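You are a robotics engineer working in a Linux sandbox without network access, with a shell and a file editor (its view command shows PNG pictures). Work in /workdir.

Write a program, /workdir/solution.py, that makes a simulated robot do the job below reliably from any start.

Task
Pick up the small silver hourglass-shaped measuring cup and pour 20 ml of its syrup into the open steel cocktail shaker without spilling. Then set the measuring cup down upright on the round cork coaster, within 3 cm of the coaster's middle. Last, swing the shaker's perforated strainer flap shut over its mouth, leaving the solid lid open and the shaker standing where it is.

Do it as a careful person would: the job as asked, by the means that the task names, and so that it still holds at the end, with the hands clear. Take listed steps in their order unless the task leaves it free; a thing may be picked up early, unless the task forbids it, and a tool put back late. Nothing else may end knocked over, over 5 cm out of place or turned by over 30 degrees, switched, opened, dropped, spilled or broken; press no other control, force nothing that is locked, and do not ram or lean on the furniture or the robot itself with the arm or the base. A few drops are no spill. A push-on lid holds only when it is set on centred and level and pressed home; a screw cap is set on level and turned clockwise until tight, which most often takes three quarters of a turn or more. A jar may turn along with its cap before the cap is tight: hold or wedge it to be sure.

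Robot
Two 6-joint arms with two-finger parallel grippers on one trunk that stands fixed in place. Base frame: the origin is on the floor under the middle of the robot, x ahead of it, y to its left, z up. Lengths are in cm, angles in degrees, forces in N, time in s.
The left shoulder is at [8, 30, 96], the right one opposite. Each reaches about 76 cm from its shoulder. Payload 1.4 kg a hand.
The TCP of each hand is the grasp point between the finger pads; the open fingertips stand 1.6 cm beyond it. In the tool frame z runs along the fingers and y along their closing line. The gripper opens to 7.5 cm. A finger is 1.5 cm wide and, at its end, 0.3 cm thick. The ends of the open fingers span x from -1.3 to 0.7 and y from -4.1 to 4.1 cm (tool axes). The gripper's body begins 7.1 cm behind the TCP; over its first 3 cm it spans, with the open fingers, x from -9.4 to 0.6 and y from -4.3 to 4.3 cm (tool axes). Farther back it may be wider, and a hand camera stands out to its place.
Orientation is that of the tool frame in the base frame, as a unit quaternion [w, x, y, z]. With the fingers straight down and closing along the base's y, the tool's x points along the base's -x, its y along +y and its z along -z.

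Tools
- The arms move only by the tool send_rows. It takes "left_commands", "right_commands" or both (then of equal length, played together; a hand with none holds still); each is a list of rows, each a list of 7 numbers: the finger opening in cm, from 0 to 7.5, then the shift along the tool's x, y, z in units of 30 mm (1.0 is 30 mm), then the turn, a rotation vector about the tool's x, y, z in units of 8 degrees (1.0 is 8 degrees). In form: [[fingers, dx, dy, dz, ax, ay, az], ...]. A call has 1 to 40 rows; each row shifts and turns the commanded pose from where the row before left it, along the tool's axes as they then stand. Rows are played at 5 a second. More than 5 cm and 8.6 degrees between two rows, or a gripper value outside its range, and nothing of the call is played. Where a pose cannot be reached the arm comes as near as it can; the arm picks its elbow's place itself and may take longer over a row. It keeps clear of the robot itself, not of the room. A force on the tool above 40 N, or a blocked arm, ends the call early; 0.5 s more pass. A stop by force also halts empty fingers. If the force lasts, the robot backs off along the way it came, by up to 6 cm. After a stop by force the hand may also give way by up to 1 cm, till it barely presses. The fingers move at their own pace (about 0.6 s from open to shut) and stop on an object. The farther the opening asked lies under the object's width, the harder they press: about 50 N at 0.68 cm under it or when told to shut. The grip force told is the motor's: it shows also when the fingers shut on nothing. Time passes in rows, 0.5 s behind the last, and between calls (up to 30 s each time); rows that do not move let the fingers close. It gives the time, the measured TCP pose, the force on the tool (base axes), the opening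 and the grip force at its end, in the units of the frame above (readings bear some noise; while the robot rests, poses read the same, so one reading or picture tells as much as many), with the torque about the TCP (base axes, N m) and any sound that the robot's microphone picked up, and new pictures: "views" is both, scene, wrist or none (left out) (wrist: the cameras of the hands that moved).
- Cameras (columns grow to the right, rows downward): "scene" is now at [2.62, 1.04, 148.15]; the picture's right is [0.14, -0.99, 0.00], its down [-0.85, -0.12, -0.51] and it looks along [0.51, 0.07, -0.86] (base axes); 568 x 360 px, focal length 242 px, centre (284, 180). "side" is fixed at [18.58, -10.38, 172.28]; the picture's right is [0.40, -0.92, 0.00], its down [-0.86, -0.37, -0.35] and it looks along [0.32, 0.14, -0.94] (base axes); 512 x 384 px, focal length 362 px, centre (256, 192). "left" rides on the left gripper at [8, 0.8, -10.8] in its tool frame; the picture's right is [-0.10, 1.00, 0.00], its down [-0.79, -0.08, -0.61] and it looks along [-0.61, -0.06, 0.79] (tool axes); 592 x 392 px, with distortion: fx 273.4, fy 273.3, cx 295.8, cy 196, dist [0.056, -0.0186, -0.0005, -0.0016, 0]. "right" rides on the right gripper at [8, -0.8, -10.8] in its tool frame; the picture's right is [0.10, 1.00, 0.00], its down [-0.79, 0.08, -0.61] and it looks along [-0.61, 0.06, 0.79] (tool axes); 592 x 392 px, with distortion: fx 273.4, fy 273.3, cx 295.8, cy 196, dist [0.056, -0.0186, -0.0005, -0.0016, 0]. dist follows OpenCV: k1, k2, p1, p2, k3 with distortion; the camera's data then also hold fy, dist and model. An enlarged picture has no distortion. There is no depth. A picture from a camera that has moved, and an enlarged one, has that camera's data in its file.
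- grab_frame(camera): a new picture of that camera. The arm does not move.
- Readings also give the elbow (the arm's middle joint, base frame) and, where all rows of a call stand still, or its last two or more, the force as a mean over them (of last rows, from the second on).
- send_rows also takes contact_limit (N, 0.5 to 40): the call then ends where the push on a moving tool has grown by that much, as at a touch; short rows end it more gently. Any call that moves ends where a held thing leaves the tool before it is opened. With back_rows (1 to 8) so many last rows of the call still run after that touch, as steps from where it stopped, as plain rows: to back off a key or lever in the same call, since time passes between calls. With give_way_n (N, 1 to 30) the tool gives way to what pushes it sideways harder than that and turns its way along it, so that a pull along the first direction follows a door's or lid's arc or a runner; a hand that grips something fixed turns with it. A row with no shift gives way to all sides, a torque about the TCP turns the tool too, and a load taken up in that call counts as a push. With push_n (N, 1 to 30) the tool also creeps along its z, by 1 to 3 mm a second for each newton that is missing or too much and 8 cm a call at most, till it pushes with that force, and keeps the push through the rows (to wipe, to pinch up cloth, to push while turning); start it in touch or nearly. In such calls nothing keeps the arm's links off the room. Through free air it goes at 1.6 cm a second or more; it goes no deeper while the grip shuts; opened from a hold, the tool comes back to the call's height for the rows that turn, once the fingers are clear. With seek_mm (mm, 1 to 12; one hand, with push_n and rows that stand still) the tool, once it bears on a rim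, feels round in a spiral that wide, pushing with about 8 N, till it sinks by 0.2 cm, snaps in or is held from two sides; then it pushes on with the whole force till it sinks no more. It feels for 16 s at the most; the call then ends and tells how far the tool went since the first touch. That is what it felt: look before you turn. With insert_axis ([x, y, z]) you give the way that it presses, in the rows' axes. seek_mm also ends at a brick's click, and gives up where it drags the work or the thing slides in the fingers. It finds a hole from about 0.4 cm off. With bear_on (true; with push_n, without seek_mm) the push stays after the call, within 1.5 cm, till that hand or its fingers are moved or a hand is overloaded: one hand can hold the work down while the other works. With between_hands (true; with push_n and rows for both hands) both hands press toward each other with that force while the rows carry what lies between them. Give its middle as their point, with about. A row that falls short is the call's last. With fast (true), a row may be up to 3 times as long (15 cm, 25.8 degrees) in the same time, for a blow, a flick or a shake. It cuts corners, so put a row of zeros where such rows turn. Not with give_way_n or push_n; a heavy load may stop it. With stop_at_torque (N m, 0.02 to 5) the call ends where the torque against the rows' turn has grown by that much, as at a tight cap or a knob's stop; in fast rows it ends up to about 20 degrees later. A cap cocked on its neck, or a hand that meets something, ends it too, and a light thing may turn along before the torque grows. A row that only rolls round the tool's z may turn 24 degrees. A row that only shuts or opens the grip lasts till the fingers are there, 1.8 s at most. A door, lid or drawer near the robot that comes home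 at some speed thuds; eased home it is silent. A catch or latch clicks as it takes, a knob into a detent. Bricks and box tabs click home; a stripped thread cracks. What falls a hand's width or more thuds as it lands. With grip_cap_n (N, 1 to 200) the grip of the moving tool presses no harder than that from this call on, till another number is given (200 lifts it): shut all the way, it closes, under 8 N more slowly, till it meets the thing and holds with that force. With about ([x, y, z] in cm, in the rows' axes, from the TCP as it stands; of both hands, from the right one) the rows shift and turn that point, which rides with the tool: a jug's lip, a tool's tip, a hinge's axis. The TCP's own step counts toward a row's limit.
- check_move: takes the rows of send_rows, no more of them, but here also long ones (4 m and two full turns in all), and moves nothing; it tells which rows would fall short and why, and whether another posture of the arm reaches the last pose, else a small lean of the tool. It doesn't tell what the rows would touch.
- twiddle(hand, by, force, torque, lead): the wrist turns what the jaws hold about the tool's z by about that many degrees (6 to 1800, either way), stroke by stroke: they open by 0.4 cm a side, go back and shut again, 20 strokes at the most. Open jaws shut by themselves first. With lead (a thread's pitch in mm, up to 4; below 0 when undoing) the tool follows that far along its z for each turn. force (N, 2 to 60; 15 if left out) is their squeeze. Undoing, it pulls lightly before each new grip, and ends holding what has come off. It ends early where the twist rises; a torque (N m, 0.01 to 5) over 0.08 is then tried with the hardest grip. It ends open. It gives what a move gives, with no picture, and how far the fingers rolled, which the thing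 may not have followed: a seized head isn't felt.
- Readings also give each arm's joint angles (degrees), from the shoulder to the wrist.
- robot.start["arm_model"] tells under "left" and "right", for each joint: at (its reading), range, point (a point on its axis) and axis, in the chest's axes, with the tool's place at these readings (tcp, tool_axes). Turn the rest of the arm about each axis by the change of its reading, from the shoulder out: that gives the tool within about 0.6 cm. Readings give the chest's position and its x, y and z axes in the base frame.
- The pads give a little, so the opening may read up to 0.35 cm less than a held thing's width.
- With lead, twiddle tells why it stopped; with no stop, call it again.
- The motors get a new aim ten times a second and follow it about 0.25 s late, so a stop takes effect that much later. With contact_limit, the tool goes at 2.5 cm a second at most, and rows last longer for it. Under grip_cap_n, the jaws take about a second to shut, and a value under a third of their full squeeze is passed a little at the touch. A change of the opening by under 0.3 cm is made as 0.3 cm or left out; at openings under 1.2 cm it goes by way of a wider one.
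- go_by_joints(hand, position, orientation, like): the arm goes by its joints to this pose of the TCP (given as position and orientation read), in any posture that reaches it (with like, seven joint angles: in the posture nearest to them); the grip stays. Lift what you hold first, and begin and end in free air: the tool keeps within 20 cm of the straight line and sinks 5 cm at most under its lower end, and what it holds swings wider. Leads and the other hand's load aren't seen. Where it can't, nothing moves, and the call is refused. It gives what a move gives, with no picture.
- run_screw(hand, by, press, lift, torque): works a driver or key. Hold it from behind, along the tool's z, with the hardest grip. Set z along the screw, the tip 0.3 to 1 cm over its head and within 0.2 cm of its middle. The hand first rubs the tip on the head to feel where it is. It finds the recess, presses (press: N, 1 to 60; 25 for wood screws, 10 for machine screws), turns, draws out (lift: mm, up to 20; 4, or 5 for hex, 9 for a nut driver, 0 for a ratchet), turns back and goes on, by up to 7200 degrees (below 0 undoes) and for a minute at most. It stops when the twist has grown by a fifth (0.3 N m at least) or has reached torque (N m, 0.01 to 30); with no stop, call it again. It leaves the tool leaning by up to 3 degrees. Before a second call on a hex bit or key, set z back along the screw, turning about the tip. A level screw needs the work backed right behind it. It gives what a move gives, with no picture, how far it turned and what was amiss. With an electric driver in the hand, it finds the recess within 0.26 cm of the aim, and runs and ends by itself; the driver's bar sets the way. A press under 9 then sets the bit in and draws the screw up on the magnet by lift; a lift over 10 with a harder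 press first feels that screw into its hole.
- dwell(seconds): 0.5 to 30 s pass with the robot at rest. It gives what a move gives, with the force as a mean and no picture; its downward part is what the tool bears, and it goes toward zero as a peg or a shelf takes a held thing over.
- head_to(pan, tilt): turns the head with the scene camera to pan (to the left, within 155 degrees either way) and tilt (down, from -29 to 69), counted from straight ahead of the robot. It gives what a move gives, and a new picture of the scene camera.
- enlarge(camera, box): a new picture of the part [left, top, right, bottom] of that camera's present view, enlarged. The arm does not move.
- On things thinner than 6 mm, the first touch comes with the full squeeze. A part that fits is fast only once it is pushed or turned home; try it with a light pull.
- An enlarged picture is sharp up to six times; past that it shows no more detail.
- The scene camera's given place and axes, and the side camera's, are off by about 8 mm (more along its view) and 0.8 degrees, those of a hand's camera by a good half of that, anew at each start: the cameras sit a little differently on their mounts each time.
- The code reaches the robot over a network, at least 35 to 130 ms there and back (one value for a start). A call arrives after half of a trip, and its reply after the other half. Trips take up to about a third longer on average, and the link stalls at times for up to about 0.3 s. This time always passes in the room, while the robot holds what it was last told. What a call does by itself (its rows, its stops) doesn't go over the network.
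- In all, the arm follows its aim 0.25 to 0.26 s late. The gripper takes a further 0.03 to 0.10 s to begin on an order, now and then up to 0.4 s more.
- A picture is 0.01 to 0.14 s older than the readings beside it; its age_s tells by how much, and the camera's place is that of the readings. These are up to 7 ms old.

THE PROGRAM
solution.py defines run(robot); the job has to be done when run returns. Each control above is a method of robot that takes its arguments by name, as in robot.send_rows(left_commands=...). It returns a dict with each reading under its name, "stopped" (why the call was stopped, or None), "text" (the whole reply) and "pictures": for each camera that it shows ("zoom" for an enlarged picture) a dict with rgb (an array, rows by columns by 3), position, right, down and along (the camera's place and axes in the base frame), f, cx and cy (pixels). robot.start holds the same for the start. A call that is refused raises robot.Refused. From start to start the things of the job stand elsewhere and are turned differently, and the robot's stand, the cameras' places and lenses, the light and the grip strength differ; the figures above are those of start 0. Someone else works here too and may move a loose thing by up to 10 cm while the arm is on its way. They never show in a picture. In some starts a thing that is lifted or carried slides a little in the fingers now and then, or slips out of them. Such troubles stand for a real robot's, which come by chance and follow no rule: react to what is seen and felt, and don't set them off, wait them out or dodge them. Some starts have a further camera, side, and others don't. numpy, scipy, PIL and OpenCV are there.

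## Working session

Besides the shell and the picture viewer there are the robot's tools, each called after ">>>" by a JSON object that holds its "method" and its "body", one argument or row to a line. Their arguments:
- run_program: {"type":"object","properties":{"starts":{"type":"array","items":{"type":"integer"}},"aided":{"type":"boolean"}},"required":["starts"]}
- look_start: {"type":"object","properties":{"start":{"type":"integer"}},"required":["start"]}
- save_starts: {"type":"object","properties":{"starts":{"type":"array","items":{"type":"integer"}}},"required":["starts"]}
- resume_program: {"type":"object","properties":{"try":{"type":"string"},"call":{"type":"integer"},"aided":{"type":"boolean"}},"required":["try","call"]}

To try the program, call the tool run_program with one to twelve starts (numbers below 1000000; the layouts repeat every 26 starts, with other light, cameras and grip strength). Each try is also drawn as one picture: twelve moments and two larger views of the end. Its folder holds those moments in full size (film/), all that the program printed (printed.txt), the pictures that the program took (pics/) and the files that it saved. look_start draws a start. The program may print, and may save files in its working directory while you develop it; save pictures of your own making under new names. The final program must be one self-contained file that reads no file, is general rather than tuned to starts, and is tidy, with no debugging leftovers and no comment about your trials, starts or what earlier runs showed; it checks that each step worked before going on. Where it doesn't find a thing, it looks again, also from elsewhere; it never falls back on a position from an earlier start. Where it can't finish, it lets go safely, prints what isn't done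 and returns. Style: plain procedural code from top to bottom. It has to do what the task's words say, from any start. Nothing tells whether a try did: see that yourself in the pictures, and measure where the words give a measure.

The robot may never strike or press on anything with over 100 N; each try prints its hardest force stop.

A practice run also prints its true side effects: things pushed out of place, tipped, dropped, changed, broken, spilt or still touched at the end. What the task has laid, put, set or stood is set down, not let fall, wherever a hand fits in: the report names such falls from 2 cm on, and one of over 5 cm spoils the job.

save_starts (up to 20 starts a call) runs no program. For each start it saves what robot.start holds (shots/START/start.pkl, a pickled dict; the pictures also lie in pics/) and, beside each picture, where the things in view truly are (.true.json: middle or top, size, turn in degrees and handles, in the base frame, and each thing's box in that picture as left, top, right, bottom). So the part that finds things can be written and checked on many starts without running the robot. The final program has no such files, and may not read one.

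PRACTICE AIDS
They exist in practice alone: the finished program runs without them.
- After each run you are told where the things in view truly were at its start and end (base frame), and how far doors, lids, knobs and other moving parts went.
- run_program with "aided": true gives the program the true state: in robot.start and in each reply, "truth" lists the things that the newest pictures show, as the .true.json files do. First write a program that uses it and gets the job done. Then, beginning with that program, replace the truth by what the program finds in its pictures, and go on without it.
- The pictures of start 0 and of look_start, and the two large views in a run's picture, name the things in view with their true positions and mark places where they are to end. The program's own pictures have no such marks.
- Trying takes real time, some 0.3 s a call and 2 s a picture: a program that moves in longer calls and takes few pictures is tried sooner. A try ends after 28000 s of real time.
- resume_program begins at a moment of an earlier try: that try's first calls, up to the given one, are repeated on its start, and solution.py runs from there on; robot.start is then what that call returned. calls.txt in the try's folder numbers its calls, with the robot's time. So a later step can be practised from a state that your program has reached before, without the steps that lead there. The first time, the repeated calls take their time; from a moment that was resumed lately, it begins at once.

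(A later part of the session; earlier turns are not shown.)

```bash
cd /workdir; cat build.sh final.sh; cat parts/00_head.py parts/10_geometry.py parts/20_vision.py
```

```text
#!/bin/bash
# dev build: parts + (optional experiment files) + logging
cd /workdir; cat parts/*.py dbg.py "$@" log.py > solution.py; python3 -m py_compile solution.py && python3 -m pyflakes solution.py 2>/dev/null
#!/bin/bash
# clean build: parts without logging
cd /workdir; cat parts/*.py | grep -v '^ *LOG(' | grep -v '^ *global DBG' > solution.py; python3 -m py_compile solution.py; grep -n "LOG\|DBG" solution.py; wc -l solution.py
"""Pour 20 ml from the measuring cup into the shaker, set the cup on the coaster, shut the strainer flap.

Lengths are in cm and angles in degrees. Poses are pairs (position, axes).
"""
from functools import partial

import cv2
import numpy as np
from scipy.ndimage import grey_erosion, map_coordinates, minimum_filter
from scipy.spatial.transform import Rotation

FORWARD, LEFT, UP = np.eye(3)
ORIGIN = np.zeros(3), np.eye(3)
SIDE = {"left": 1, "right": -1}
OTHER = {"left": "right", "right": "left"}
DOSE = 20.0

# The measuring cup: outer radius over height.
CUP_Z = [0.0, 3.35, 3.55, 8.8]
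CUP_R = [1.86, 0.885, 0.885, 2.17]
CUP_HEIGHT = CUP_Z[-1]
# Two ways to hold it: the TCP in the cup's frame, the fingers' pitch and their opening on it. By the rim it can be taken
# anywhere. Round the waist it is held more safely, but the hand's camera then has to hang past the worktop's edge.
RIM = (0.4, 0.0, 4.1), 37.0, 4.05
WAIST = (1.3, 0.0, 2.3), 20.0, 3.45
GRIP_FORCE = 45
LOST_WIDTH = 1.2
# The hand's way from a standing cup, as (back, up); the yaws that it may have there; the heights at which it may carry.
STAND_OFF = (0, 2.5), (4.5, 3.0), (9.0, 5.0)
YAWS = np.arange(-120, 121, 10)
LIFTS = np.arange(2.2, 28, 5)
CARRY_STEPS = np.array(list(np.ndindex(3, 3, 3, 3))) - 1
CARRY_EFFORT = 0.15 * np.linalg.norm(CARRY_STEPS * [1, 1, 1, 0.5], axis=1)
# The syrup in ml at levels in the cup, and how much of it the cup keeps at tilts.
LEVELS = [3.7, 4.5, 5.0, 5.5, 6.0, 6.5, 7.0, 7.5, 8.0, 8.5]
VOLUMES = [0.0, 2.3, 4.2, 6.6, 9.5, 12.9, 16.8, 21.4, 26.6, 32.5]
KEPT = [0.0, 1.8, 5.7, 10.3, 17.2]
KEPT_TILTS = [84, 76, 69, 60, 45]
POUR_TILTS = np.array([0.0, 18, 30, 42, 54, 66, 78])

# The shaker. Azimuths count from the strainer's hinge.
SHAKER_RADIUS = 3.4
SHAKER_HEIGHT = 15.8
HINGE_RADIUS = 4.2
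HANDLE_AZIMUTH = 50.0
LID_AZIMUTH = 100.0
FLAP_OPEN = 102.0
# A flap's radius, its disc's and its tab's offset from the hinge, the tab's half width and where it begins.
STRAINER_SHAPE = 3.14, -0.24, 0.18, 0.8, 8.0
LID_SHAPE = 3.45, 0.17, 0.45, 1.03, 7.6
# The handle's blocks: outer radius, half width, lower and upper end.
HANDLE_BLOCKS = (6.55, 2.0, -SHAKER_HEIGHT, -6.05), (6.05, 1.65, -6.05, -1.1)
# Where a fingertip may push the strainer: the distance from the hinge, the offset along it, and a cost for the risk of missing.
PUSH_SPOTS = np.array([(4.2, 0, 0), (5.8, 0, 0.02), (4.4, -1.6, 0.03), (4.4, 1.6, 0.03), (7.2, 0, 0.08),
                       (8.3, 0, 0.15), (8.6, -0.35, 0.3), (8.6, 0.35, 0.3)])

COASTER_RADIUS = 5.0
COASTER_HEIGHT = 0.6
TOP_HALF = (27.0, 23.0)
TOP_HEIGHT = 72.0
# For each thing: its origin's height over the top, the height and radius of a ball round it, and the least quality of a fit
# from afar and from close by.
THINGS = {"shaker": (SHAKER_HEIGHT, -3.0, 14.5, 0.4, 0.27), "cup": (0.0, 4.4, 7.0, 0.5, 0.42),
          "coaster": (COASTER_HEIGHT, 0.0, 7.5, 0.55, 0.5), "glass": (0.0, 3.0, 6.5, 0.53, 0.5)}
LOOK_ALIKE = {"cup": "glass", "glass": "cup"}
MOVED = 2.0

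# The arms.
UPPER_ARM = 26.4
FOREARM = 25.23
LINK = 7.38
FOREARM_SLANT = 13.7
WRIST_TO_TCP = np.array([4.34, 0.0, 16.7])
ARM_RADIUS = 4.5
# The errors of the joints' readings go together so that they turn the tool but hardly shift it. These are the left arm's,
# for each degree by which its parked tool is turned about x, y and z.
ERROR_PATTERN = np.array([(-0.46, -0.25, 0.24, -0.49, -0.9, -0.19), (0.03, 0.5, -0.81, 1.24, -0.35, 0.14),
                          (-0.15, -0.36, 0.44, -0.67, -0.27, -1.19)])
FINGER_EDGES = [
    (0.84, -3.97, 0.78, 0.82, -4.37, -1.37), (0.85, -4.44, -1.67, 0.86, -6.0, -5.42),
    (0.93, -5.88, -6.37, 0.91, -4.28, -6.35), (0.75, -3.66, 0.27, 0.84, -3.99, -5.72),
    (-1.99, -3.87, 0.23, -5.23, -3.93, -4.24), (0.56, -6.01, -6.41, -1.24, -6.02, -6.4),
    (0.11, -2.99, -7.17, 0.1, -0.29, -7.15), (0.85, 3.95, 0.78, 0.81, 4.38, -1.37),
    (0.83, 4.47, -1.65, 0.8, 6.04, -5.4), (0.81, 0.78, -6.51, 0.81, 4.07, -6.49),
    (0.77, 3.64, 0.27, 0.84, 3.99, -5.72), (-2.19, 3.83, 0.12, -4.31, 3.91, -2.86)]


class Trouble(Exception):
    """A step has not worked."""


# ---------------------------------------------------------------- geometry


def unit(v):
    return v / np.linalg.norm(v, axis=-1, keepdims=True)


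def heading(azimuth):
    a = np.radians(azimuth)
    return np.array([np.cos(a), np.sin(a), 0.0])


def azimuth_of(v):
    return np.degrees(np.arctan2(v[1], v[0]))


def turn(vector):
    """Rotation matrix of a rotation vector in degrees."""
    return cv2.Rodrigues(np.radians(np.asarray(vector, float)))[0]


def turn_between(R0, R1):
    """Rotation vector in degrees from R0 to R1, in R0's axes."""
    return Rotation.from_matrix(R0.T @ R1).as_rotvec(degrees=True)


def tool_axes(yaw, pitch, roll=0.0):
    """Tool frame whose fingers point to an azimuth and down by a pitch."""
    return turn(yaw * UP) @ turn([0, 90 + pitch, 0]) @ turn(roll * UP)


def angle_between(a, b):
    return np.degrees(np.arccos(np.clip(unit(a) @ unit(b), -1, 1)))


def leaning_to(axis):
    """Smallest rotation that takes the vertical to this axis."""
    v = np.cross(UP, axis)
    return turn(v / max(np.linalg.norm(v), 1e-9) * angle_between(UP, axis))


def stood_along(pose, axis):
    return pose[0], leaning_to(axis) @ leaning_to(pose[1][:, 2]).T @ pose[1]


def compose(a, b):
    """Poses are pairs (position, axes); b is given in a's frame."""
    return a[0] + a[1] @ b[0], a[1] @ b[1]


def inverse(a):
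    return -a[1].T @ a[0], a[1].T


def placed(pose, points):
    return pose[0] + points @ pose[1].T


def shifted(pose, by):
    return pose[0] + by, pose[1]


def turned_about(pose, pivot, vector):
    """A pose turned about a point that is given in its own frame."""
    R = turn(vector) @ pose[1]
    return placed(pose, pivot) - R @ pivot, R


def between(a, b, step, angle):
    """Evenly spaced poses after a, up to and including b."""
    w = turn_between(a[1], b[1])
    n = int(max(1, np.ceil(np.linalg.norm(b[0] - a[0]) / step), np.ceil(np.linalg.norm(w) / angle)))
    return [(a[0] + (b[0] - a[0]) * k / n, a[1] @ turn(w * k / n)) for k in range(1, n + 1)]


def grid(*axes):
    return np.stack(np.meshgrid(*axes, indexing="ij"), -1).reshape(-1, len(axes))


def span(half, step):
    return np.arange(-int(half / step), int(half / step) + 1) * step


# ---------------------------------------------------------------- fitting outlines to pictures


def project(pic, X):
    d = np.asarray(X) - pic["position"]
    depth = np.maximum(d @ pic["along"], 1e-3)
    x, y = d @ pic["right"] / depth, d @ pic["down"] / depth
    if "dist" in pic:
        r2 = np.minimum(x * x + y * y, 2.5)
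        k = 1 + pic["dist"][0] * r2 + pic["dist"][1] * r2 * r2
        x, y = x * k, y * k
    return np.stack([pic["cx"] + pic["f"] * x, pic["cy"] + pic["f"] * y], -1)


def ray_of(pic, pixel):
    """Lines of sight through pixels of a picture without distortion."""
    xy = (np.asarray(pixel, float) - [pic["cx"], pic["cy"]]) / pic["f"]
    return unit(pic["along"] + xy @ np.array([pic["right"], pic["down"]]))


def size_of(pic):
    return np.array(pic["rgb"].shape[1::-1])


def in_view(pic, X, border=3):
    u = project(pic, X)
    inside = (u >= border).all(-1) & (u < size_of(pic) - border).all(-1)
    return inside & (sample(pic["mask"], u) == 0) if "mask" in pic else inside


def moved_camera(pic, pose):
    out = dict(pic, position=pose[0] + pose[1] @ pic["position"])
    out.update({k: pose[1] @ pic[k] for k in ("right", "down", "along")})
    return out


def sample(image, u):
    return map_coordinates(image, [u[..., 1], u[..., 0]], order=1, mode="nearest")


def gradient(pic):
    """Brightness gradient in units of the picture's own grain."""
    if "gradient" not in pic:
        g = cv2.GaussianBlur(np.sqrt(pic["rgb"].astype(np.float32).mean(2) + 6), (0, 0), 0.9)
        gx, gy = cv2.Sobel(g, cv2.CV_32F, 1, 0) / 8, cv2.Sobel(g, cv2.CV_32F, 0, 1) / 8
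        grain = max(np.median(np.hypot(gx, gy)), 0.02)
        pic["gradient"] = [a * (1 - pic.get("mask", 0)) / grain for a in (gx, gy)]
    return pic["gradient"]


def edge_field(pic, spread):
    """Direction of the edges round each pixel, as a vector at twice their angle."""
    if ("field", spread) not in pic:
        gx, gy = gradient(pic)
        power = gx * gx + gy * gy + 25
        c, s = (cv2.GaussianBlur(a / power, (0, 0), spread) for a in (gx * gx - gy * gy, 2 * gx * gy))
        field = np.stack([c, s], -1) / (np.hypot(c, s) + 0.6 / spread ** 0.5)[..., None]
        pic["field", spread] = np.pad(field, ((1, 1), (1, 1), (0, 0)))
    return pic["field", spread]


def edge_normals(pic, P, T):
    t = unit(project(pic, P + 0.01 * T) - project(pic, P) + 1e-12)
    return np.stack([-t[:, 1], t[:, 0]], -1)


def agreement(pic, P, T, versions, spread):
    """How well the outline, points P with tangents T, lies on edges in each of some slightly moved versions."""
    n = edge_normals(pic, P, T)
    wanted = np.stack([n[:, 0] ** 2 - n[:, 1] ** 2, 2 * n[:, 0] * n[:, 1]], -1).astype(np.float32)
    u = np.clip(np.rint(project(pic, versions)) + 1, 0, size_of(pic) + 1).astype(int)
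    return np.einsum("hpk,pk->h", edge_field(pic, spread)[u[..., 1], u[..., 0]], wanted) / len(P)


def edge_scores(pic, P, T, shifts, spread):
    """How well an outline lies on edges after each of the shifts."""
    parts = np.array_split(shifts, len(shifts) // 2000 + 1)
    return np.concatenate([agreement(pic, P + shifts.mean(0), T, P + part[:, None], spread) for part in parts])


def best_few(scores, places, apart, count):
    scores, picks = scores.copy(), []
    while len(picks) < count and np.isfinite(scores.max()):
        picks.append(scores.argmax())
        scores[np.linalg.norm(places - places[picks[-1]], axis=1) < apart] = -np.inf
    return picks


def outline_at(pic, outline, pose):
    """The parts of an outline that show in the picture with the thing at this pose."""
    p, R = pose
    P, T = outline((pic["position"] - p) @ R)
    return P @ R.T + p, T @ R.T


def pixel_shares(pic, P):
    """Weights that let points which crowd in the picture count as one."""
    _, cell, count = np.unique(project(pic, P) // 4 @ [1, 1e5], return_inverse=True, return_counts=True)
    return 1 / count[cell]


def refine(pic, outline, pose, slack, reaches=(6, 4, 3, 2, 2)):
    """Pull an outline onto the edges near it. Slack is how far it may turn about x, y and z.

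    Gives the pose and the share of the outline that lies on edges.
    """
    gx, gy = gradient(pic)
    stiffness = 1 / np.maximum(np.r_[1.0, 1.0, 1.0, slack], 1e-3) ** 2
    total, quality = np.zeros(6), 0.0
    for reach in reaches:
        P, T = outline_at(pic, outline, pose)
        seen, share = in_view(pic, P), pixel_shares(pic, P)
        if seen.sum() < 25:
            return pose, 0.0
        P, T = P[seen], T[seen]
        u, n, middle = project(pic, P), edge_normals(pic, P, T), P.mean(0)
        steps = span(reach, 0.25)
        sx, sy = (sample(g, u[:, None] + n[:, None] * steps[:, None]) for g in (gx, gy))
        edge = np.maximum(np.abs(sx * n[:, :1] + sy * n[:, 1:]) - np.abs(sx * n[:, 1:] - sy * n[:, :1]), 0)
        peak = np.pad(edge[:, 1:-1] * ((edge[:, 1:-1] >= edge[:, :-2]) & (edge[:, 1:-1] > edge[:, 2:])), ((0, 0), (1, 1)))
        pick = (peak / (peak + 4) * np.exp(-0.85 * (steps / reach) ** 2)).argmax(1)
        offset, strength = steps[pick], peak[np.arange(len(P)), pick] ** 2
        weight = strength / (strength + 9)
        motions = list(np.eye(3)) + [np.radians(np.cross(a, P - middle)) for a in np.eye(3)]
        J = np.stack([((project(pic, P + 1e-3 * m) - u) * n).sum(1) * 1e3 for m in motions], 1)
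        x = np.zeros(6)
        for _ in range(5):
            w = 0.15 * weight / (1 + ((offset - J @ x) / (0.35 * reach)) ** 2) ** 2
            x = np.linalg.solve(J.T @ (J * w[:, None]) + np.diag(stiffness), J.T @ (w * offset) - stiffness * total)
        total += x
        pose = middle + x[:3] + turn(x[3:]) @ (pose[0] - middle), turn(x[3:]) @ pose[1]
        quality = share[seen] @ (weight * (np.abs(offset - J @ x) < 1.2)) / max(share[seen].sum(), 0.45 * share.sum())
    return pose, quality


def best_fit(fits):
    return max(fits, key=lambda fit: fit[1])


def locate(pic, outline, pose, across, deep, slack, turns=((0, 0, 0),), tries=6):
    """Search for an outline round a pose: across and along the line of sight, and turned in the given ways."""
    guesses, scores = [], []
    middle = outline_at(pic, outline, pose)[0].mean(0)
    distance = np.linalg.norm(middle - pic["position"])
    pixel, ray = distance / pic["f"], (middle - pic["position"]) / distance
    side = unit(np.cross(pic["down"], ray))
    for w in turns:
        turned = middle + turn(w) @ (pose[0] - middle), turn(w) @ pose[1]
        P, T = outline_at(pic, outline, turned)
        zoom_per_cm = P.std(0).max() * 1.7 / distance
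        G = grid(span(across, 3 * pixel), span(across, 3 * pixel), span(deep, 3.5 * pixel / zoom_per_cm))
        shifts = G @ np.array([side, np.cross(ray, side), ray])
        score = edge_scores(pic, P[::2], T[::2], shifts, 2.5)
        for i in best_few(score, G * [1, 1, zoom_per_cm], 7 * pixel, tries):
            guesses.append(shifted(turned, shifts[i]))
            scores.append(score[i])
    pose, quality = best_fit(refine(pic, outline, guesses[i], slack) for i in np.argsort(scores)[::-1][:tries])
    return best_fit([(pose, quality), refine(pic, outline, pose, slack, (5, 3, 2, 2))])


# ---------------------------------------------------------------- outlines of the things


def ring(centre, radius, step, a=FORWARD, b=LEFT, start=0, end=360):
    count = max(4, int(np.radians(end - start) * radius / step))
    t = np.radians(start + (end - start) * (np.arange(count)[:, None] + 0.5) / count)
    return centre + radius * (np.cos(t) * a + np.sin(t) * b), np.cos(t) * b - np.sin(t) * a


def line(a, b, step):
    a, b = np.array(a, float), np.array(b, float)
    count = max(2, int(np.linalg.norm(b - a) / step))
    return a + (np.arange(count)[:, None] + 0.5) / count * (b - a), np.tile(unit(b - a), (count, 1))


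def polygon(corners, step):
    return [line(corners[i - 1], corners[i], step) for i in range(len(corners))]


def cone_sides(z0, r0, z1, r1, eye, step):
    cosine = (r0 + (r1 - r0) / (z1 - z0) * (eye[2] - z0)) / max(np.hypot(eye[0], eye[1]), 1e-6)
    if abs(cosine) >= 1:
        return []
    sides = [heading(azimuth_of(eye) + s * np.degrees(np.arccos(cosine))) for s in (-1, 1)]
    return [line(r0 * d + z0 * UP, r1 * d + z1 * UP, step) for d in sides]


def joined(parts):
    return tuple(np.vstack(x) for x in zip(*parts))


def unhidden(parts, eye, solid, depth):
    P, T = joined(parts)
    clear = ~solid(P[:, None] + unit(eye - P)[:, None] * np.arange(0.15, depth, 0.2)[:, None]).any(1)
    return P[clear], T[clear]


def cup_outline(eye, side_step=0.2):
    """The cup's frame has its origin in the middle of the foot."""
    parts = [ring(z * UP, r, step) for z, r, step in zip(CUP_Z, CUP_R, (0.1, 0.2, 0.2, 0.1))]
    parts += cone_sides(CUP_Z[0], CUP_R[0], CUP_Z[1], CUP_R[1], eye, side_step)
    parts += cone_sides(CUP_Z[2], CUP_R[2], CUP_Z[3], CUP_R[3], eye, side_step)
    return unhidden(parts, eye, inside_cup, 9)


def inside_cup(Q):
    return np.hypot(Q[..., 0], Q[..., 1]) < np.interp(Q[..., 2], CUP_Z, CUP_R, left=-1, right=-1) - 0.01


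def flap_frame(azimuth, opening):
    """Hinge point, direction to the tab, outer normal and hinge axis of a flap, from the shaker's mouth."""
    out, a = heading(azimuth), np.radians(opening)
    return HINGE_RADIUS * out, np.sin(a) * UP - np.cos(a) * out, np.cos(a) * UP + np.sin(a) * out, heading(azimuth + 90)


def flap_parts(azimuth, opening):
    """The outlines of a flap's disc and of its tab."""
    radius, lift, tab_lift, tab_half, tab_start = LID_SHAPE if azimuth else STRAINER_SHAPE
    hinge, up, normal, axis = flap_frame(azimuth, opening)
    corners = (tab_start, -1), (tab_start, 1), (9.4, 1), (9.4, -1)
    tab = polygon([hinge + tab_lift * normal + u * up + s * tab_half * axis for u, s in corners], 0.3)
    return [ring(hinge + HINGE_RADIUS * up + lift * normal, radius, 0.3, up, axis), joined(tab)]


def inside_shaker(Q, opening):
    z, radial, lateral = Q[..., 2], Q @ heading(HANDLE_AZIMUTH), np.abs(Q @ heading(HANDLE_AZIMUTH + 90))
    inside = (Q[..., 0] ** 2 + Q[..., 1] ** 2 < 3.3 ** 2) & (z < -0.3)
    for far, half, _, high in HANDLE_BLOCKS:
        inside |= (radial > 3.5) & (radial < far - 0.03) & (lateral < half - 0.03) & (z < high - 0.03)
    for azimuth, angle, (radius, lift, *_) in (0, opening, STRAINER_SHAPE), (LID_AZIMUTH, FLAP_OPEN, LID_SHAPE):
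        hinge, up, normal, _ = flap_frame(azimuth, angle)
        d = Q - (hinge + HINGE_RADIUS * up + lift * normal)
        inside |= (np.abs(d @ normal) < 0.11) & (np.einsum("...k,...k->...", d, d) < (radius - 0.3) ** 2)
    return inside


def shaker_outline(eye, opening=FLAP_OPEN):
    """The shaker's frame has its origin in the middle of the mouth and x toward the strainer's hinge."""
    parts = [ring(0.05 * UP, 3.36, 0.3), ring(-15.1 * UP, 3.3, 0.35), ring(-SHAKER_HEIGHT * UP, 3.3, 0.8)]
    parts += cone_sides(-15, 3.35, -0.3, 3.35, eye, 0.4) + flap_parts(0, opening) + flap_parts(LID_AZIMUTH, FLAP_OPEN)
    parts += [line(3.35 * heading(a) - 13.45 * UP, 3.35 * heading(a) - 2.35 * UP, 0.4) for a in (175.3, 226.6)]
    parts += [ring(z * UP, 3.35, 0.4, start=175.3, end=226.6) for z in (-13.45, -2.35)]
    out, side = heading(HANDLE_AZIMUTH), heading(HANDLE_AZIMUTH + 90)
    for far, half, low, high in HANDLE_BLOCKS:
        corners = np.array([r * out + s * half * side for r, s in ((3.45, -1), (far, -1), (far, 1), (3.45, 1))])
        parts += polygon(corners + high * UP, 0.5) + [line(c + low * UP, c + high * UP, 0.5) for c in corners]
    return unhidden(parts, eye, lambda Q: inside_shaker(Q, opening), 16)


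def tin_outline(eye):
    """What shows of the shaker whichever way it is turned."""
    return joined([ring(0.05 * UP, 3.36, 0.4), ring(-SHAKER_HEIGHT * UP, 3.3, 0.4, start=azimuth_of(eye) - 90, end=azimuth_of(eye) + 90)]
                  + cone_sides(-15, 3.35, -0.3, 3.35, eye, 0.6))


def coaster_outline(eye):
    return ring(0 * UP, COASTER_RADIUS, 0.25)


def glass_outline(eye):
    return joined([ring(6 * UP, 2.45, 0.25), ring(0 * UP, 1.75, 0.6)] + cone_sides(0, 1.75, 6, 2.45, eye, 0.5))


def top_outline(eye):
    """The worktop and the cabinet beside it. The frame is in the top's middle, with x toward the wall."""
    x, y = TOP_HALF
    parts = polygon([(x, y, 0), (-x, y, 0), (-x, -y, 0), (x, -y, 0)], 1.0)
    return joined(parts + [line((-18, -32.6, 14), (26, -32.6, 14), 1.5)])


def finger_outline(hand):
    """The edges of the open fingers that the hand's camera sees, in the tool frame."""
    P, T = joined([line(e[:3], e[3:], 0.15) for e in FINGER_EDGES])
    mirror = [1, SIDE[hand], 1]
    return lambda eye: (P * mirror, T * mirror)


def outline_of(scene, name):
    return {"cup": cup_outline, "coaster": coaster_outline, "glass": glass_outline, "top": top_outline,
            "shaker": lambda eye: shaker_outline(eye, scene["opening"])}[name]


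# ---------------------------------------------------------------- reading the syrup's level and the strainer's angle


def peak_of(values, places, allowed):
    """The place and the height of the highest allowed peak."""
    k = np.where(allowed, values, -np.inf).argmax()
    weights = np.maximum(values - values[k] / 2, 0) * (np.abs(np.arange(len(values)) - k) < 7)
    return weights @ places / max(weights.sum(), 1e-9), values[k]


def syrup_level(pic, cup, highest):
    """The height at which the cup's far inner wall first turns dark, and the strength of that edge. Reflections lie below.

    The bright rim above it shows by how much the cup's fit is off.
    """
    eye = placed(inverse(cup), pic["position"])
    z = np.arange(CUP_HEIGHT + 0.4, 3.6, -0.02)
    around = np.array([heading(azimuth_of(-eye) + a) for a in span(50, 2)])
    wall = (np.polyval(np.polyfit(CUP_Z[2:], CUP_R[2:], 1), z) - 0.06)[:, None, None] * around + z[:, None, None] * UP
    shade = sample(np.log(pic["rgb"].mean(2) + 10), project(pic, placed(cup, wall)))
    darkening, z = np.median(shade[:-8] - shade[8:], 1), z[4:-4]
    first = z[np.argmax((darkening > 0.17) & (z < highest - 0.08))]
    level, strength = peak_of(darkening, z, (z < highest - 0.08) & (z > first - 0.28))
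    rim = peak_of(darkening, z, z > CUP_HEIGHT - 0.3)[0]
    return level - 0.65 * (rim - CUP_HEIGHT + 0.1), strength


def strainer_angle(pic, shaker):
    """The angle at which the strainer's disc and tab lie best on edges, and how well they do."""
    eye, angles, scores = placed(inverse(shaker), pic["position"]), np.arange(-2, 107, 1.0), []
    shifts = grid(span(0.1, 0.1), span(0.1, 0.1), [0.0])
    for angle in angles:
        score = 0
        for part in flap_parts(0, angle):
            P, T = unhidden([part], eye, lambda Q: inside_shaker(Q, angle), 16)
            if len(P):
                share = len(P) / max(len(P), 0.6 * len(part[0]))
                score = score + share * edge_scores(pic, placed(shaker, P), T @ shaker[1].T, shifts, 1.2) / 2
        scores.append(np.max(score))
    return max(angles[np.argmax(scores)], 0), max(scores)
```

```bash
cd /workdir; cat parts/30_arm.py parts/40_model.py parts/50_survey.py
```

```text
# ---------------------------------------------------------------- moving


def read_pose(reply, hand):
    w, x, y, z = reply[hand + "_orientation"]
    return np.array(reply[hand + "_position"], float), Rotation.from_quat([x, y, z, w]).as_matrix()


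def new_arm(robot, hand):
    """What is known of an arm. Its camera's true seat is taken from where the fingers show."""
    pose = read_pose(robot.start, hand)
    view = moved_camera(robot.start["pictures"][hand], inverse(pose))
    seat, quality = locate(dict(view), finger_outline(hand), ORIGIN, 1.6, 3.0, [0.3] * 3)
    return {"hand": hand, "aim": pose, "read": pose, "pose": pose, "lead": ORIGIN, "joint_errors": np.zeros(6),
            "opening": 7.5, "width": 7.5, "cup": None, "way_back": [], "adrift": False,
            "view": view, "seat": inverse(seat) if quality > 0.45 else ORIGIN}


def joint_motions(hand, pose):
    """How the tool shifts and turns at a pose, for one degree of each joint."""
    wrist, knuckle, *_, elbow = posture(hand, pose[0][None], pose[1][None])[1][0]
    out, z = unit((wrist - shoulder_of(hand)) * [1, 1, 0]), pose[1][:, 2]
    left = np.cross(UP, out)
    axes = np.array([UP, left, left, left, unit(np.cross(left, z)), z])
    points = np.array([shoulder_of(hand), shoulder_of(hand) + 2 * out, elbow, knuckle, wrist, wrist])
    return np.vstack([np.radians(np.cross(axes, pose[0] - points)).T, axes.T])


def true_pose(arm, reading):
    error = joint_motions(arm["hand"], reading) @ arm["joint_errors"]
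    return reading[0] + error[:3], turn(error[3:]) @ reading[1]


def reading_for(arm, pose):
    """What the arm reads when its tool is truly at a pose."""
    reading = pose
    for _ in range(3):
        error = joint_motions(arm["hand"], reading) @ arm["joint_errors"]
        reading = pose[0] - error[:3], turn(-error[3:]) @ pose[1]
    return reading


def rows_along(start, poses, opening):
    rows = []
    for pose in poses:
        shift, twist = (pose[0] - start[0]) @ start[1], turn_between(start[1], pose[1])
        rows.append([float(v) for v in (opening, *(shift / 3), *(twist / 8))])
        start = pose
    return rows


def play(robot, arm, poses, **options):
    """Go through poses, one a row, and check that the arm got there."""
    hand = arm["hand"]
    for first in range(0, len(poses), 40):
        aim = poses[first:first + 40][-1]
        readings = [reading_for(arm, pose) for pose in poses[first:first + 40]]
        rows = rows_along(reading_for(arm, arm["aim"]), readings, arm["opening"])
        reply = robot.send_rows(**{hand + "_commands": rows}, **options)
        arm.update(aim=aim, read=read_pose(reply, hand), width=reply[hand + "_gripper_width"], joints=reply[hand + "_joint angles"])
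        arm["pose"] = true_pose(arm, arm["read"])
        LOG("rows", hand, len(rows), reply, arm)
        stop, miss = reply["stopped"] or "", np.linalg.norm(arm["pose"][0] - aim[0])
        if stop or "out of reach" in reply["text"]:
            arm.update(aim=arm["pose"], lead=ORIGIN, adrift=True)
        stuck_by_friction = "blocked;" in stop and miss < 2.5 and np.linalg.norm(reply[hand + "_contact_force"]) < 8
        if stop and not stuck_by_friction or miss > 4.5 or np.linalg.norm(turn_between(arm["pose"][1], aim[1])) > 9:
            raise Trouble(f"the {hand} arm didn't get through: {stop or 'it fell short'}")


def regain_aim(robot, arm):
    """After a stop or a pose out of reach, the arm's aim is known only roughly. In free air, set it anew."""
    hand, (position, axes) = arm["hand"], reading_for(arm, arm["aim"])
    x, y, z, w = Rotation.from_matrix(axes).as_quat().tolist()
    arm["adrift"] = False
    robot.go_by_joints(hand=hand, position=position.tolist(), orientation=[w, x, y, z], like=arm["joints"])
    play(robot, arm, [arm["aim"]])


def move(robot, arm, waypoints, step=2.0, angle=6.0, rest=1):
    """Go on straight lines through waypoints, with a gentle start and stop. The aim leads as last trimmed."""
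    poses = [arm["aim"]]
    for p, R in waypoints:
        poses += between(poses[-1], (p + arm["lead"][0], arm["lead"][1] @ R), step / 4, angle / 4)
    marks, last = [0], len(poses) - 1
    while marks[-1] < last:
        marks.append(marks[-1] + min(4, len(marks), (last - marks[-1] + 2) // 2, last - marks[-1]))
    play(robot, arm, [poses[k] for k in marks[1:]] + poses[-1:] * rest)


def trim(robot, arm, goal, within=0.25, angle=1.0):
    """Let the aim lead by as much as the soft joints leave the hand short of its goal."""
    for _ in range(4):
        miss, twist = goal[0] - arm["pose"][0], goal[1] @ turn_between(arm["pose"][1], goal[1])
        if np.linalg.norm(miss) < within and np.linalg.norm(twist) < angle:
            return
        lead = arm["lead"][0] + 0.8 * miss, turn_between(np.eye(3), arm["lead"][1]) + 0.8 * twist
        arm["lead"] = np.clip(lead[0], -1.8, 1.8), turn(np.clip(lead[1], -3, 3))
        move(robot, arm, [goal])


def go_to(robot, arm, goal, step=1.2, **exactness):
    move(robot, arm, [goal], step)
    trim(robot, arm, goal, **exactness)


def press_down(robot, arm, height, behind=0.55):
    """Sink in small steps till the hand stays so far behind its aim; that should be with the TCP near this height."""
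    heights = [arm["pose"][0][2]]
    while heights[-1] > height - 2.0:
        play(robot, arm, [shifted(arm["aim"], -0.3 * UP)] * 2)
        heights.append(arm["pose"][0][2])
        lag = heights[-1] - arm["aim"][0][2]
        if len(heights) > 3 and heights[-4] - heights[-1] < 0.3 and lag > (behind if heights[-1] < height + 0.7 else 1.5):
            LOG("pressed", np.array(heights) - height)
            return play(robot, arm, [shifted(arm["aim"], 0.7 * lag * UP)] * 2)
    raise Trouble("the hand found nothing to bear on")


def set_fingers(robot, arm, opening, rows=4, **options):
    if opening != arm["opening"]:
        arm["opening"] = opening
        play(robot, arm, [arm["aim"]] * rows, **options)


# ---------------------------------------------------------------- reach and clearance


def shoulder_of(hand):
    return np.array([6.0, 30.0 * SIDE[hand], 96.0])


def posture(hand, p, R, wrist_error=0.0):
    """For tool poses: the room left to the joints' limits (degrees) and points along the arm."""
    wrist = p - R @ WRIST_TO_TCP
    out = unit((wrist - shoulder_of(hand)) * [1, 1, 0])
    left = np.cross(UP, out)
    z = R[:, :, 2]
    link = np.arctan2((z * out).sum(1), z[:, 2]) % (2 * np.pi)
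    swing = np.degrees(np.arcsin(np.clip((z * left).sum(1), -1, 1)))
    roll = np.degrees(np.arctan2((R[:, :, 0] * left).sum(1), (R[:, :, 1] * left).sum(1)))
    knuckle = wrist - LINK * (np.sin(link)[:, None] * out + np.cos(link)[:, None] * UP)
    shoulder = shoulder_of(hand) + 2 * out
    far, high = ((knuckle - shoulder) * out).sum(1), (knuckle - shoulder)[:, 2]
    length = np.hypot(far, high)
    bend = np.arccos(np.clip((length ** 2 - UPPER_ARM ** 2 - FOREARM ** 2) / (2 * UPPER_ARM * FOREARM), -1, 1))
    lean = np.arctan2(far, high) - np.arctan2(FOREARM * np.sin(bend), UPPER_ARM + FOREARM * np.cos(bend))
    elbow = shoulder + UPPER_ARM * (np.sin(lean)[:, None] * out + np.cos(lean)[:, None] * UP)
    nod = np.degrees(link - lean - bend) - FOREARM_SLANT - wrist_error
    spare = np.min([7 * (UPPER_ARM + FOREARM - 0.3 - length), 150 - np.degrees(bend), 86 - np.abs(nod), 80 - np.abs(swing),
                    114 - np.abs(roll)], 0)
    joints = [wrist, knuckle] + [knuckle + (elbow - knuckle) * t for t in (0.25, 0.5, 0.75, 1.0)]
    return spare, np.stack(joints, 1)


def finger_shape(z):
    """A finger's thickness and the x of its upper edge, along the tool's z."""
    return np.interp(z, [-6.0, -1.4, 1.5], [2.3, 0.62, 0.3]), np.interp(z, [-6.0, -4.2, 0.2, 1.5], [-9.0, -5.2, -2.0, -1.3])


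def finger_points(width, step=1.5):
    """Points along the edges of both fingers, in the tool frame."""
    z = np.arange(1.5, -6.1, -step)
    thick, back = finger_shape(z)
    edges = (0.8 + 0 * z, thick), ((back + 0.8) / 2, 0.8 * thick), (back, 0.2 + 0.25 * thick)
    return np.vstack([np.stack([x, s * (width / 2 + y), z], 1) for s in (-1, 1) for x, y in edges])


def body_points():
    """Points on the hull of the gripper's body and its camera, in the tool frame."""
    body = grid([-9.4, -6.1, -2.7], [-4.3, -1.5, 1.5, 4.3], [-7.1, -10.1])
    underside = grid([0.8], np.linspace(-4.3, 4.3, 6), [-6.4, -8.3, -10.1])
    motor = grid([-7.0, -1.7], [-2.3, 2.3], [-13.0])
    stalk = [(x, 0, -12.3) for x in (1.0, 3.5, 6.0)]
    camera = grid([8.0, 10.6], [-2.0, 2.0], [-11.0, -13.8])
    return np.vstack([body, underside, motor, stalk, camera])


def cup_points(pose, heights=(0, 6.0, CUP_HEIGHT)):
    """Points on the hull of the measuring cup."""
    return placed(pose, np.vstack([ring(z * UP, np.interp(z, CUP_Z, CUP_R), 1.3)[0] for z in heights]))


def hand_points(width, cup=None):
    """The hull of a hand and of the cup that it may hold."""
    return np.vstack([finger_points(width), body_points()] + ([] if cup is None else [cup_points(cup)]))


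def outside_both(a, b):
    """Distance from a solid, given the distances along two of its independent directions."""
    return np.hypot(np.maximum(a, 0), np.maximum(b, 0)) + np.minimum(np.maximum(a, b), 0)


def outside_column(P, foot, radius, height):
    x, y, z = np.moveaxis(P - foot, -1, 0)
    return outside_both(np.hypot(x, y) - radius, np.abs(z - height / 2) - height / 2)


def outside_flap(Q, azimuth, opening, radius, dome):
    hinge, up, normal, axis = flap_frame(azimuth, opening)
    u, s, w = ((Q - hinge) @ direction for direction in (up, axis, normal))
    off_centre = np.hypot(u - HINGE_RADIUS, s)
    disc = outside_both(off_centre - radius, np.maximum(-0.3 - w, w - 0.3 - dome * np.maximum(1 - off_centre ** 2 / radius ** 2, 0)))
    tab = outside_both(outside_both(np.abs(u - 8.2) - 1.2, np.abs(s) - 1.0), np.abs(w - 0.3) - 0.2)
    return np.minimum(disc, tab)


def outside_things(P, scene, ignore):
    """Distance of points from the furniture, the wall and its switch, the robot's deck and the things.

    With the top ignored, only what reaches below it has to keep away from its edges.
    """
    u, v, z = np.moveaxis(placed(inverse(scene["top"]), P), -1, 0)
    Q, foot = placed(inverse(scene["shaker"]), P), -SHAKER_HEIGHT * UP
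    off_edge = outside_both(np.abs(u) - TOP_HALF[0], np.abs(v) - TOP_HALF[1])
    gaps = [np.where(z < 0.3, off_edge, 99) if "top" in ignore else outside_both(off_edge, z), outside_both(off_edge - 4, z + 6),
            27 - u, np.maximum(v + 22.5, 19 - u), np.maximum(v + 31, np.maximum(-27 - u, z - 15.5)),
            np.maximum(P[..., 0] - 16, P[..., 2] - 89), outside_flap(Q, LID_AZIMUTH, FLAP_OPEN, 3.5, 1.2)]
    if "tin" not in ignore:
        gaps.append(outside_column(Q, foot, SHAKER_RADIUS, SHAKER_HEIGHT))
        gaps.append(outside_column(Q, foot + 5 * heading(HANDLE_AZIMUTH), 2.1, SHAKER_HEIGHT - 0.8))
    if "strainer" not in ignore:
        gaps.append(outside_flap(Q, 0, scene["opening"], 3.2, 0))
    if "glass" in scene:
        gaps.append(outside_column(P, scene["glass"][0], 2.7, 6))
    if "cup" in scene and "cup" not in ignore:
        gaps.append(outside_column(P, scene["cup"][0], CUP_R[-1], CUP_HEIGHT))
    return np.min(gaps, 0)


def merit(hand, poses, scene, points, gaps, ignore=()):
    """For each tool pose: below 0 if it is out of reach or too close to something, up to 1 if it is comfortable.

    Gaps are the least and the wanted clearance. Poses like those at which the hand has had trouble count for less.
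    """
    p, R = (np.array(x) for x in zip(*poses))
    spare, joints = posture(hand, p, R, scene.get(hand + " wrist error", 0.0))
    rating = np.minimum(spare / 15, 1)
    near = np.flatnonzero(rating > -0.3)
    for part in np.array_split(near, len(near) // 500 + 1):
        P = p[part, None] + points @ R[part].transpose(0, 2, 1)
        off_robot = np.minimum(outside_column(P, parked(OTHER[hand])[0] - 2 * UP, 10, 32),
                               outside_column(P, shoulder_of(hand) - 10 * UP, 7, 17))
        gap = np.minimum(np.minimum(outside_things(P, scene, ignore), off_robot).min(1),
                         outside_things(joints[part], scene, ignore).min(1) - ARM_RADIUS)
        rating[part] = np.minimum(rating[part], (gap - gaps[0]) / (gaps[1] - gaps[0]))
    for where, (place, axes) in scene["mishaps"]:
        rating[(where == hand) & (rating > 0) & (np.linalg.norm(p - place, axis=1) < 8) & (R[:, :, 2] @ axes[:, 2] > 0.96)] /= 2
    return np.where(spare / 15 > -0.3, rating, rating - 5)


def cost_of(rating):
    return np.exp(-5 * np.maximum(rating, -3))


def parked(hand):
    """Out of the head's view, with the hand's camera toward the worktop."""
    return np.array([30.0, 35.0 * SIDE[hand], 96.0]), tool_axes(-40 * SIDE[hand], 55)


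# ---------------------------------------------------------------- looking


def standing(scene):
    return [name for name in THINGS if name in scene]


def ball(centre, radius):
    return centre + radius * unit(grid([-1.0, 0, 1], [-1.0, 0, 1], [-1.0, 1]))


def round_about(name, place, more=0.0):
    middle, radius = THINGS[name][1:3]
    return ball(place + middle * UP, radius + more)


def enlarged(robot, camera, view, points):
    """An enlarged picture of the part of a camera's view that holds the points."""
    size, u = size_of(view), project(view, points)
    low, high = np.clip(u.min(0), 0, size), np.clip(u.max(0), 0, size)
    half = size / 2 * np.clip(((high - low) / size).max(), 1 / 6, 1)
    middle = np.clip((low + high) / 2, half, size - half)
    box = [int(round(v)) for v in (*(middle - half), *(middle + half))]
    return dict(robot.enlarge(camera=camera, box=box)["pictures"]["zoom"])


def turn_head(robot, direction):
    tilt = np.clip(angle_between(direction, UP) - 90, -25, 68)
    return dict(robot.head_to(pan=float(azimuth_of(direction)), tilt=float(tilt))["pictures"]["scene"])


def head_picture(robot, scene, points):
    """An enlarged picture of the head's camera, with its offset from the hands' readings allowed for."""
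    pic = enlarged(robot, "scene", scene["view"], points - scene["offset"])
    return moved_camera(pic, (scene["offset"], np.eye(3)))


def hand_picture(robot, arm, points):
    """An enlarged picture of a hand's camera, with its seat allowed for."""
    seated = compose(arm["pose"], arm["seat"])
    pic = enlarged(robot, arm["hand"], moved_camera(arm["view"], seated), points)
    return moved_camera(pic, compose(seated, inverse(arm["read"])))


def masked(pic, pose, parts):
    """A picture with the pixels marked that these parts of a hand and its load cover."""
    mask = np.zeros(pic["rgb"].shape[:2], np.uint8)
    for points in parts:
        pixels = np.clip(project(pic, placed(pose, points)), -9e3, 9e3)
        cv2.fillConvexPoly(mask, cv2.convexHull(np.int32(pixels)), 1)
    return dict(pic, mask=cv2.dilate(mask, np.ones((7, 7), np.uint8)))


def in_the_way(arm):
    """The parts of a hand and its load that show in its camera; the gripper's body comes first."""
    load = [] if arm["cup"] is None else [cup_points(arm["cup"], heights) for heights in (CUP_Z[:2], CUP_Z[2:])]
    return [body_points()[:42], *np.split(finger_points(arm["width"]), 2), *load]


def cork_patches(pic):
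    """Where a coaster would lie, for each patch of cork colour; the largest first."""
    rgb = cv2.GaussianBlur(pic["rgb"].astype(np.float32), (0, 0), 1.2) + 20
    yellow = (np.minimum(rgb[..., 0], rgb[..., 1]) - rgb[..., 2]) / rgb.sum(2)
    _, _, stats, middles = cv2.connectedComponentsWithStats(np.uint8(yellow - np.median(yellow) > 0.052))
    rays = [ray_of(pic, middles[k]) for k in np.argsort(-stats[1:, 4])[:3] + 1 if stats[k, 4] > 60]
    return [pic["position"] + ray * (TOP_HEIGHT + COASTER_HEIGHT - pic["position"][2]) / ray[2] for ray in rays if ray[2] < -0.3]


def fit_top(pic, coaster):
    """The pose of the worktop on which the coaster lies, and the quality of the fit."""
    level, guesses = coaster - COASTER_HEIGHT * UP, []
    places = grid(span(TOP_HALF[0] - 2, 1.5), span(TOP_HALF[1] - 2, 1.5), [0.0])
    for yaw in azimuth_of(coaster) + span(100, 4):
        R = turn(yaw * UP)
        P, T = outline_at(pic, top_outline, (level, R))
        scores = edge_scores(pic, P[::2], T[::2], places @ R.T, 3.5)
        guesses.append((scores.max(), (level + R @ places[scores.argmax()], R)))
    guesses.sort(key=lambda guess: -guess[0])
    return best_fit(locate(pic, top_outline, pose, 3, 2, [0.01, 0.01, 3]) for _, pose in guesses[:4])


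def find_top(robot):
    """Look round for the coaster and the worktop under it, and begin the scene with that."""
    pan, tilt = robot.start["head pan, tilt"]
    for by_pan, by_tilt in (0, 0), (30, 0), (-30, 0), (0, -20), (60, -10), (-60, -10):
        view = turn_head(robot, tool_axes(pan + by_pan, tilt + by_tilt)[:, 2])
        for place in cork_patches(view):
            top, quality = fit_top(view, place)
            if quality > 0.5:
                view = turn_head(robot, top[0] * [0.8, 0.8, 1] - view["position"])
                top, _ = locate(enlarged(robot, "scene", view, over_top(top)), top_outline, top, 2, 3, [0.01, 0.01, 3])
                offset = (TOP_HEIGHT - top[0][2]) * UP
                return {"view": view, "offset": offset, "top": shifted(top, offset), "opening": FLAP_OPEN, "mishaps": []}
    raise Trouble("the worktop with the coaster is nowhere to be seen")


def over_top(top):
    return placed(top, grid([-TOP_HALF[0], TOP_HALF[0]], [-TOP_HALF[1], TOP_HALF[1]], [0, 24]))


def likely_places(pic, scene, name):
    """Where on the worktop a thing may stand, the likeliest first. A known one has not gone far."""
    outline, top = tin_outline if name == "shaker" else outline_of(scene, name), scene["top"]
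    shifts = grid(span(4.6, 0.45), span(4.6, 0.45), [0.0]) @ top[1].T
    tiles = placed(top, grid(np.arange(-22.5, 23, 9), np.arange(-18, 19, 9), [THINGS[name][0]]))
    scores = np.hstack([edge_scores(pic, *outline_at(pic, outline, (tile, np.eye(3))), shifts, 1.5) for tile in tiles])
    places = (tiles[:, None] + shifts).reshape(-1, 3)
    if name in scene:
        scores[np.linalg.norm(places - scene[name][0], axis=1) > 15] = -np.inf
    return places[best_few(scores, places, 3, 2 if name in scene else 4)]


def fit_thing(pic, scene, name, place):
    """The pose of an upright thing near a place on the worktop, and the quality of the fit."""
    outline = outline_of(scene, name)
    if name == "shaker":
        shifts, guesses = grid(span(1.8, 0.2), span(1.8, 0.2), [0.0]), []
        for R in (turn(azimuth * UP) for azimuth in range(0, 360, 12)):
            scores = edge_scores(pic, *outline_at(pic, outline, (place, R)), shifts, 2.0)
            guesses.append((scores.max(), (place + shifts[scores.argmax()], R)))
        guesses.sort(key=lambda guess: -guess[0])
        pose, quality = best_fit(refine(pic, outline, pose, [0.01, 0.01, 8]) for _, pose in guesses[:3])
    else:
        pose, quality = locate(pic, outline, (place, np.eye(3)), 1.5, 2.5, [0.01] * 3)
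    height = place[2]
    if name == "cup" and "coaster" in scene and np.linalg.norm(place - scene["coaster"][0]) < COASTER_RADIUS:
        height += COASTER_HEIGHT
    ray = outline_at(pic, outline, pose)[0].mean(0) - pic["position"]
    return shifted(pose, ray * (height - pose[0][2]) / ray[2]), quality


def survey(take, scene, names):
    """Search the worktop for things, in pictures got by take(points). Those that don't show keep their last place.

    Gives for each thing that shows how far it is from there. A new place takes a clearer fit than the old one.
    """
    def moved(name, pose):
        return np.linalg.norm(pose[0] - scene[name][0]) if name in scene else 0.0

    wide, found = take(over_top(scene["top"])), {}
    for name in names:
        best = None, THINGS[name][3]
        for place in likely_places(wide, scene, name):
            pose, quality = fit_thing(take(round_about(name, place)), scene, name, place)
            LOG("survey", name, pose[0], quality)
            if LOOK_ALIKE.get(name) not in scene or np.linalg.norm(pose[0] - scene[LOOK_ALIKE[name]][0]) > 4:
                best = best_fit([best, (pose, quality - 0.07 * (moved(name, pose) > MOVED))])
            if best[1] > THINGS[name][3] + 0.08:
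                break
        if best[0] is not None:
            found[name], scene[name] = moved(name, best[0]), best[0]
    return found


def look_over(robot, scene, names, arm=None):
    """Survey the worktop with the head's camera, blind to the edges of a hand that is over it."""
    def take(points):
        pic = head_picture(robot, scene, points)
        return pic if arm is None else dict(pic, gradient=gradient(masked(pic, arm["pose"], in_the_way(arm))))

    return survey(take, scene, names)


def calibrate(robot, arm, scene):
    """Find the errors of a parked arm's joint readings, from how the scene lies in its camera."""
    hand, tool = arm["hand"], arm["pose"]
    pic = masked(hand_picture(robot, arm, over_top(scene["top"])), tool, in_the_way(arm))
    P, T = joined([outline_at(pic, outline_of(scene, name), scene[name]) for name in ("top", *standing(scene))])
    picks = np.unique(project(pic, P) // 6 @ [1, 1e5], return_index=True)[1]
    picks = picks[(P[picks] - pic["position"]) @ pic["along"] > 5]
    P, T = P[picks], T[picks]
    twists = grid(*[span(13, 1.5)] * 3)
    R = Rotation.from_rotvec(twists, degrees=True).as_matrix()
    p = tool[0] - R @ tool[0]
    scores = agreement(pic, P, T, p[:, None] + P @ R.transpose(0, 2, 1), 3.5)
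    pose, quality = best_fit(refine(pic, lambda eye: (P, T), (p[k], R[k]), [3] * 3, (12, 9, 6, 4, 3, 2, 2))
                             for k in best_few(scores, twists, 3.5, 8))
    LOG("calibrate2", hand, turn_between(pose[1], np.eye(3)), placed(inverse(pose), tool[0]) - tool[0], quality, pic, lambda eye: (P, T), pose)
    if quality > 0.3:
        aim, side = reading_for(arm, arm["aim"]), SIDE[hand]
        twist = turn_between(pose[1], np.eye(3)) * [side, 1, side]
        arm["joint_errors"] += twist @ ERROR_PATTERN * [side, 1, 1, 1, side, side]
        arm["aim"], arm["pose"] = true_pose(arm, aim), true_pose(arm, arm["read"])
    scene[hand + " wrist error"] = arm["joint_errors"][3]


def shift_scene(scene, by):
    scene.update({key: shifted(scene[key], by) for key in ("top", *standing(scene))}, offset=scene["offset"] + by)


def sight(robot, arm, scene, name, reach):
    """Fit a thing in the hand's camera and bring the scene into line with it. False if it doesn't show there.

    The cup's sides count for little in the search: from close by, the reflections along them look like more sides.
    """
    last, outline, fits = scene[name], outline_of(scene, name), []
    pic = masked(hand_picture(robot, arm, round_about(name, last[0], reach - 1.5)), arm["pose"], in_the_way(arm))
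    LOG("prior", last, reach, scene["opening"], arm["pose"], arm["read"])
    sought = partial(cup_outline, side_step=0.7) if name == "cup" else outline
    slack = [4, 4, 3 if name == "shaker" else 0.01]
    for within in (1.5, reach) if reach > 2 else (reach,):
        leans = grid(*[span(within, 4)] * 2) @ [pic["right"], pic["along"]]
        pose, quality = locate(pic, sought, last, within, within, slack, leans, 6 + len(leans))
        quality = (quality + refine(pic, outline, pose, [0.01] * 3, (2,))[1]) / 2
        fits.append((pose, quality - 0.1 * np.linalg.norm(pose[0] - last[0]) / reach))
    pose, quality = best_fit(fits)
    by = pose[0] - last[0]
    LOG("sight", name, by, quality, pic, outline, pose)
    if quality < THINGS[name][4] or np.linalg.norm(by) > 1.3 * reach:
        return False
    shift_scene(scene, by)
    scene[name] = pose
    return True


def should_show(arm, scene, name):
    view = masked(moved_camera(arm["view"], compose(arm["pose"], arm["seat"])), arm["pose"], in_the_way(arm))
    return in_view(view, outline_at(view, outline_of(scene, name), scene[name])[0]).mean() > 0.3


def fit_held_cup(pic, tool, way, last):
    """The cup's pose in the fingers, and the quality of the fit. It may have slid and swung, and now and then leans sideways."""
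    def outline(eye):
        P, T = cup_outline(eye)
        free = (np.abs(P[:, 1]) < way[2] / 2) | (P[:, 2] < CUP_Z[1])
        return P[free], T[free]

    def rating(fit):
        pose, quality = fit
        moved = np.linalg.norm(placed(pose, pivot) - placed(last, pivot)) + angle_between(pose[1][:, 2], last[1][:, 2]) / 10
        return quality * len(outline_at(pic, outline, pose)[0]) ** 0.5 * (1 - 0.15 * np.tanh(moved))

    def guess(swing, lean, shifts):
        pose = turned_about(turned_about(wanted, pivot, swing * across), (8.5 if way == RIM else 6.0) * UP, lean * away)
        scores = edge_scores(pic, *outline_at(pic, outline, pose), shifts, 1.5)
        return shifted(pose, shifts[scores.argmax()]), scores.max()

    wanted, last = compose(tool, inverse(wanted_grip(way))), compose(tool, last)
    pivot, swings = (8.5 * UP, span(16, 2)) if way == RIM else (2 * UP, np.arange(-6, 27, 1.5))
    across = tool[1][:, 1]
    upward = unit(np.cross(placed(wanted, CUP_Z[1] * UP) - pic["position"], across))
    away, fits = np.cross(across, upward), [refine(pic, outline, last, [1.5] * 3, (3, 2, 2, 2))]
    near = grid(np.arange(-1.4, 0.45, 0.06), np.arange(-0.4, 0.7, 0.2), span(0.15, 0.075))
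    far = grid(np.arange(-4.0, 0.45, 0.09), np.arange(-0.7, 1.5, 0.7), span(0.2, 0.1))
    for shifts, leans in (near, [0]), (far, span(10, 2)):
        if shifts is near or max(fits, key=rating)[1] < 0.56:
            guesses = [best_fit(guess(swing, lean, shifts @ [upward, away, across]) for lean in leans)[0] for swing in swings]
            fits += [refine(pic, outline, pose, [1.5] * 3, (3, 2, 2, 2)) for pose in guesses]
    return max(fits, key=rating)


def check_grip(robot, arm):
    """Make sure that the cup is between the fingers, and find how it sits there."""
    if arm["width"] < LOST_WIDTH:
        raise Trouble("the cup has slipped out")
    middle = placed(arm["pose"], placed(arm["cup"], 3.8 * UP))
    pic = masked(hand_picture(robot, arm, ball(middle, 6.5)), arm["pose"], in_the_way(arm)[:1])
    LOG("prior", compose(arm["pose"], arm["cup"]), arm["pose"], arm["width"])
    fit, quality = fit_held_cup(pic, arm["pose"], arm["way"], arm["cup"])
    LOG("grip", compose(inverse(arm["pose"]), fit), quality, pic, cup_outline, fit)
    stirred, arm["held_width"] = abs(arm["width"] - arm["held_width"]) > 0.08, arm["width"]
    if quality > 0.42:
        arm["cup"] = compose(inverse(arm["pose"]), fit)
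    elif stirred:
        raise Trouble("the cup has shifted in the fingers and doesn't show")
```

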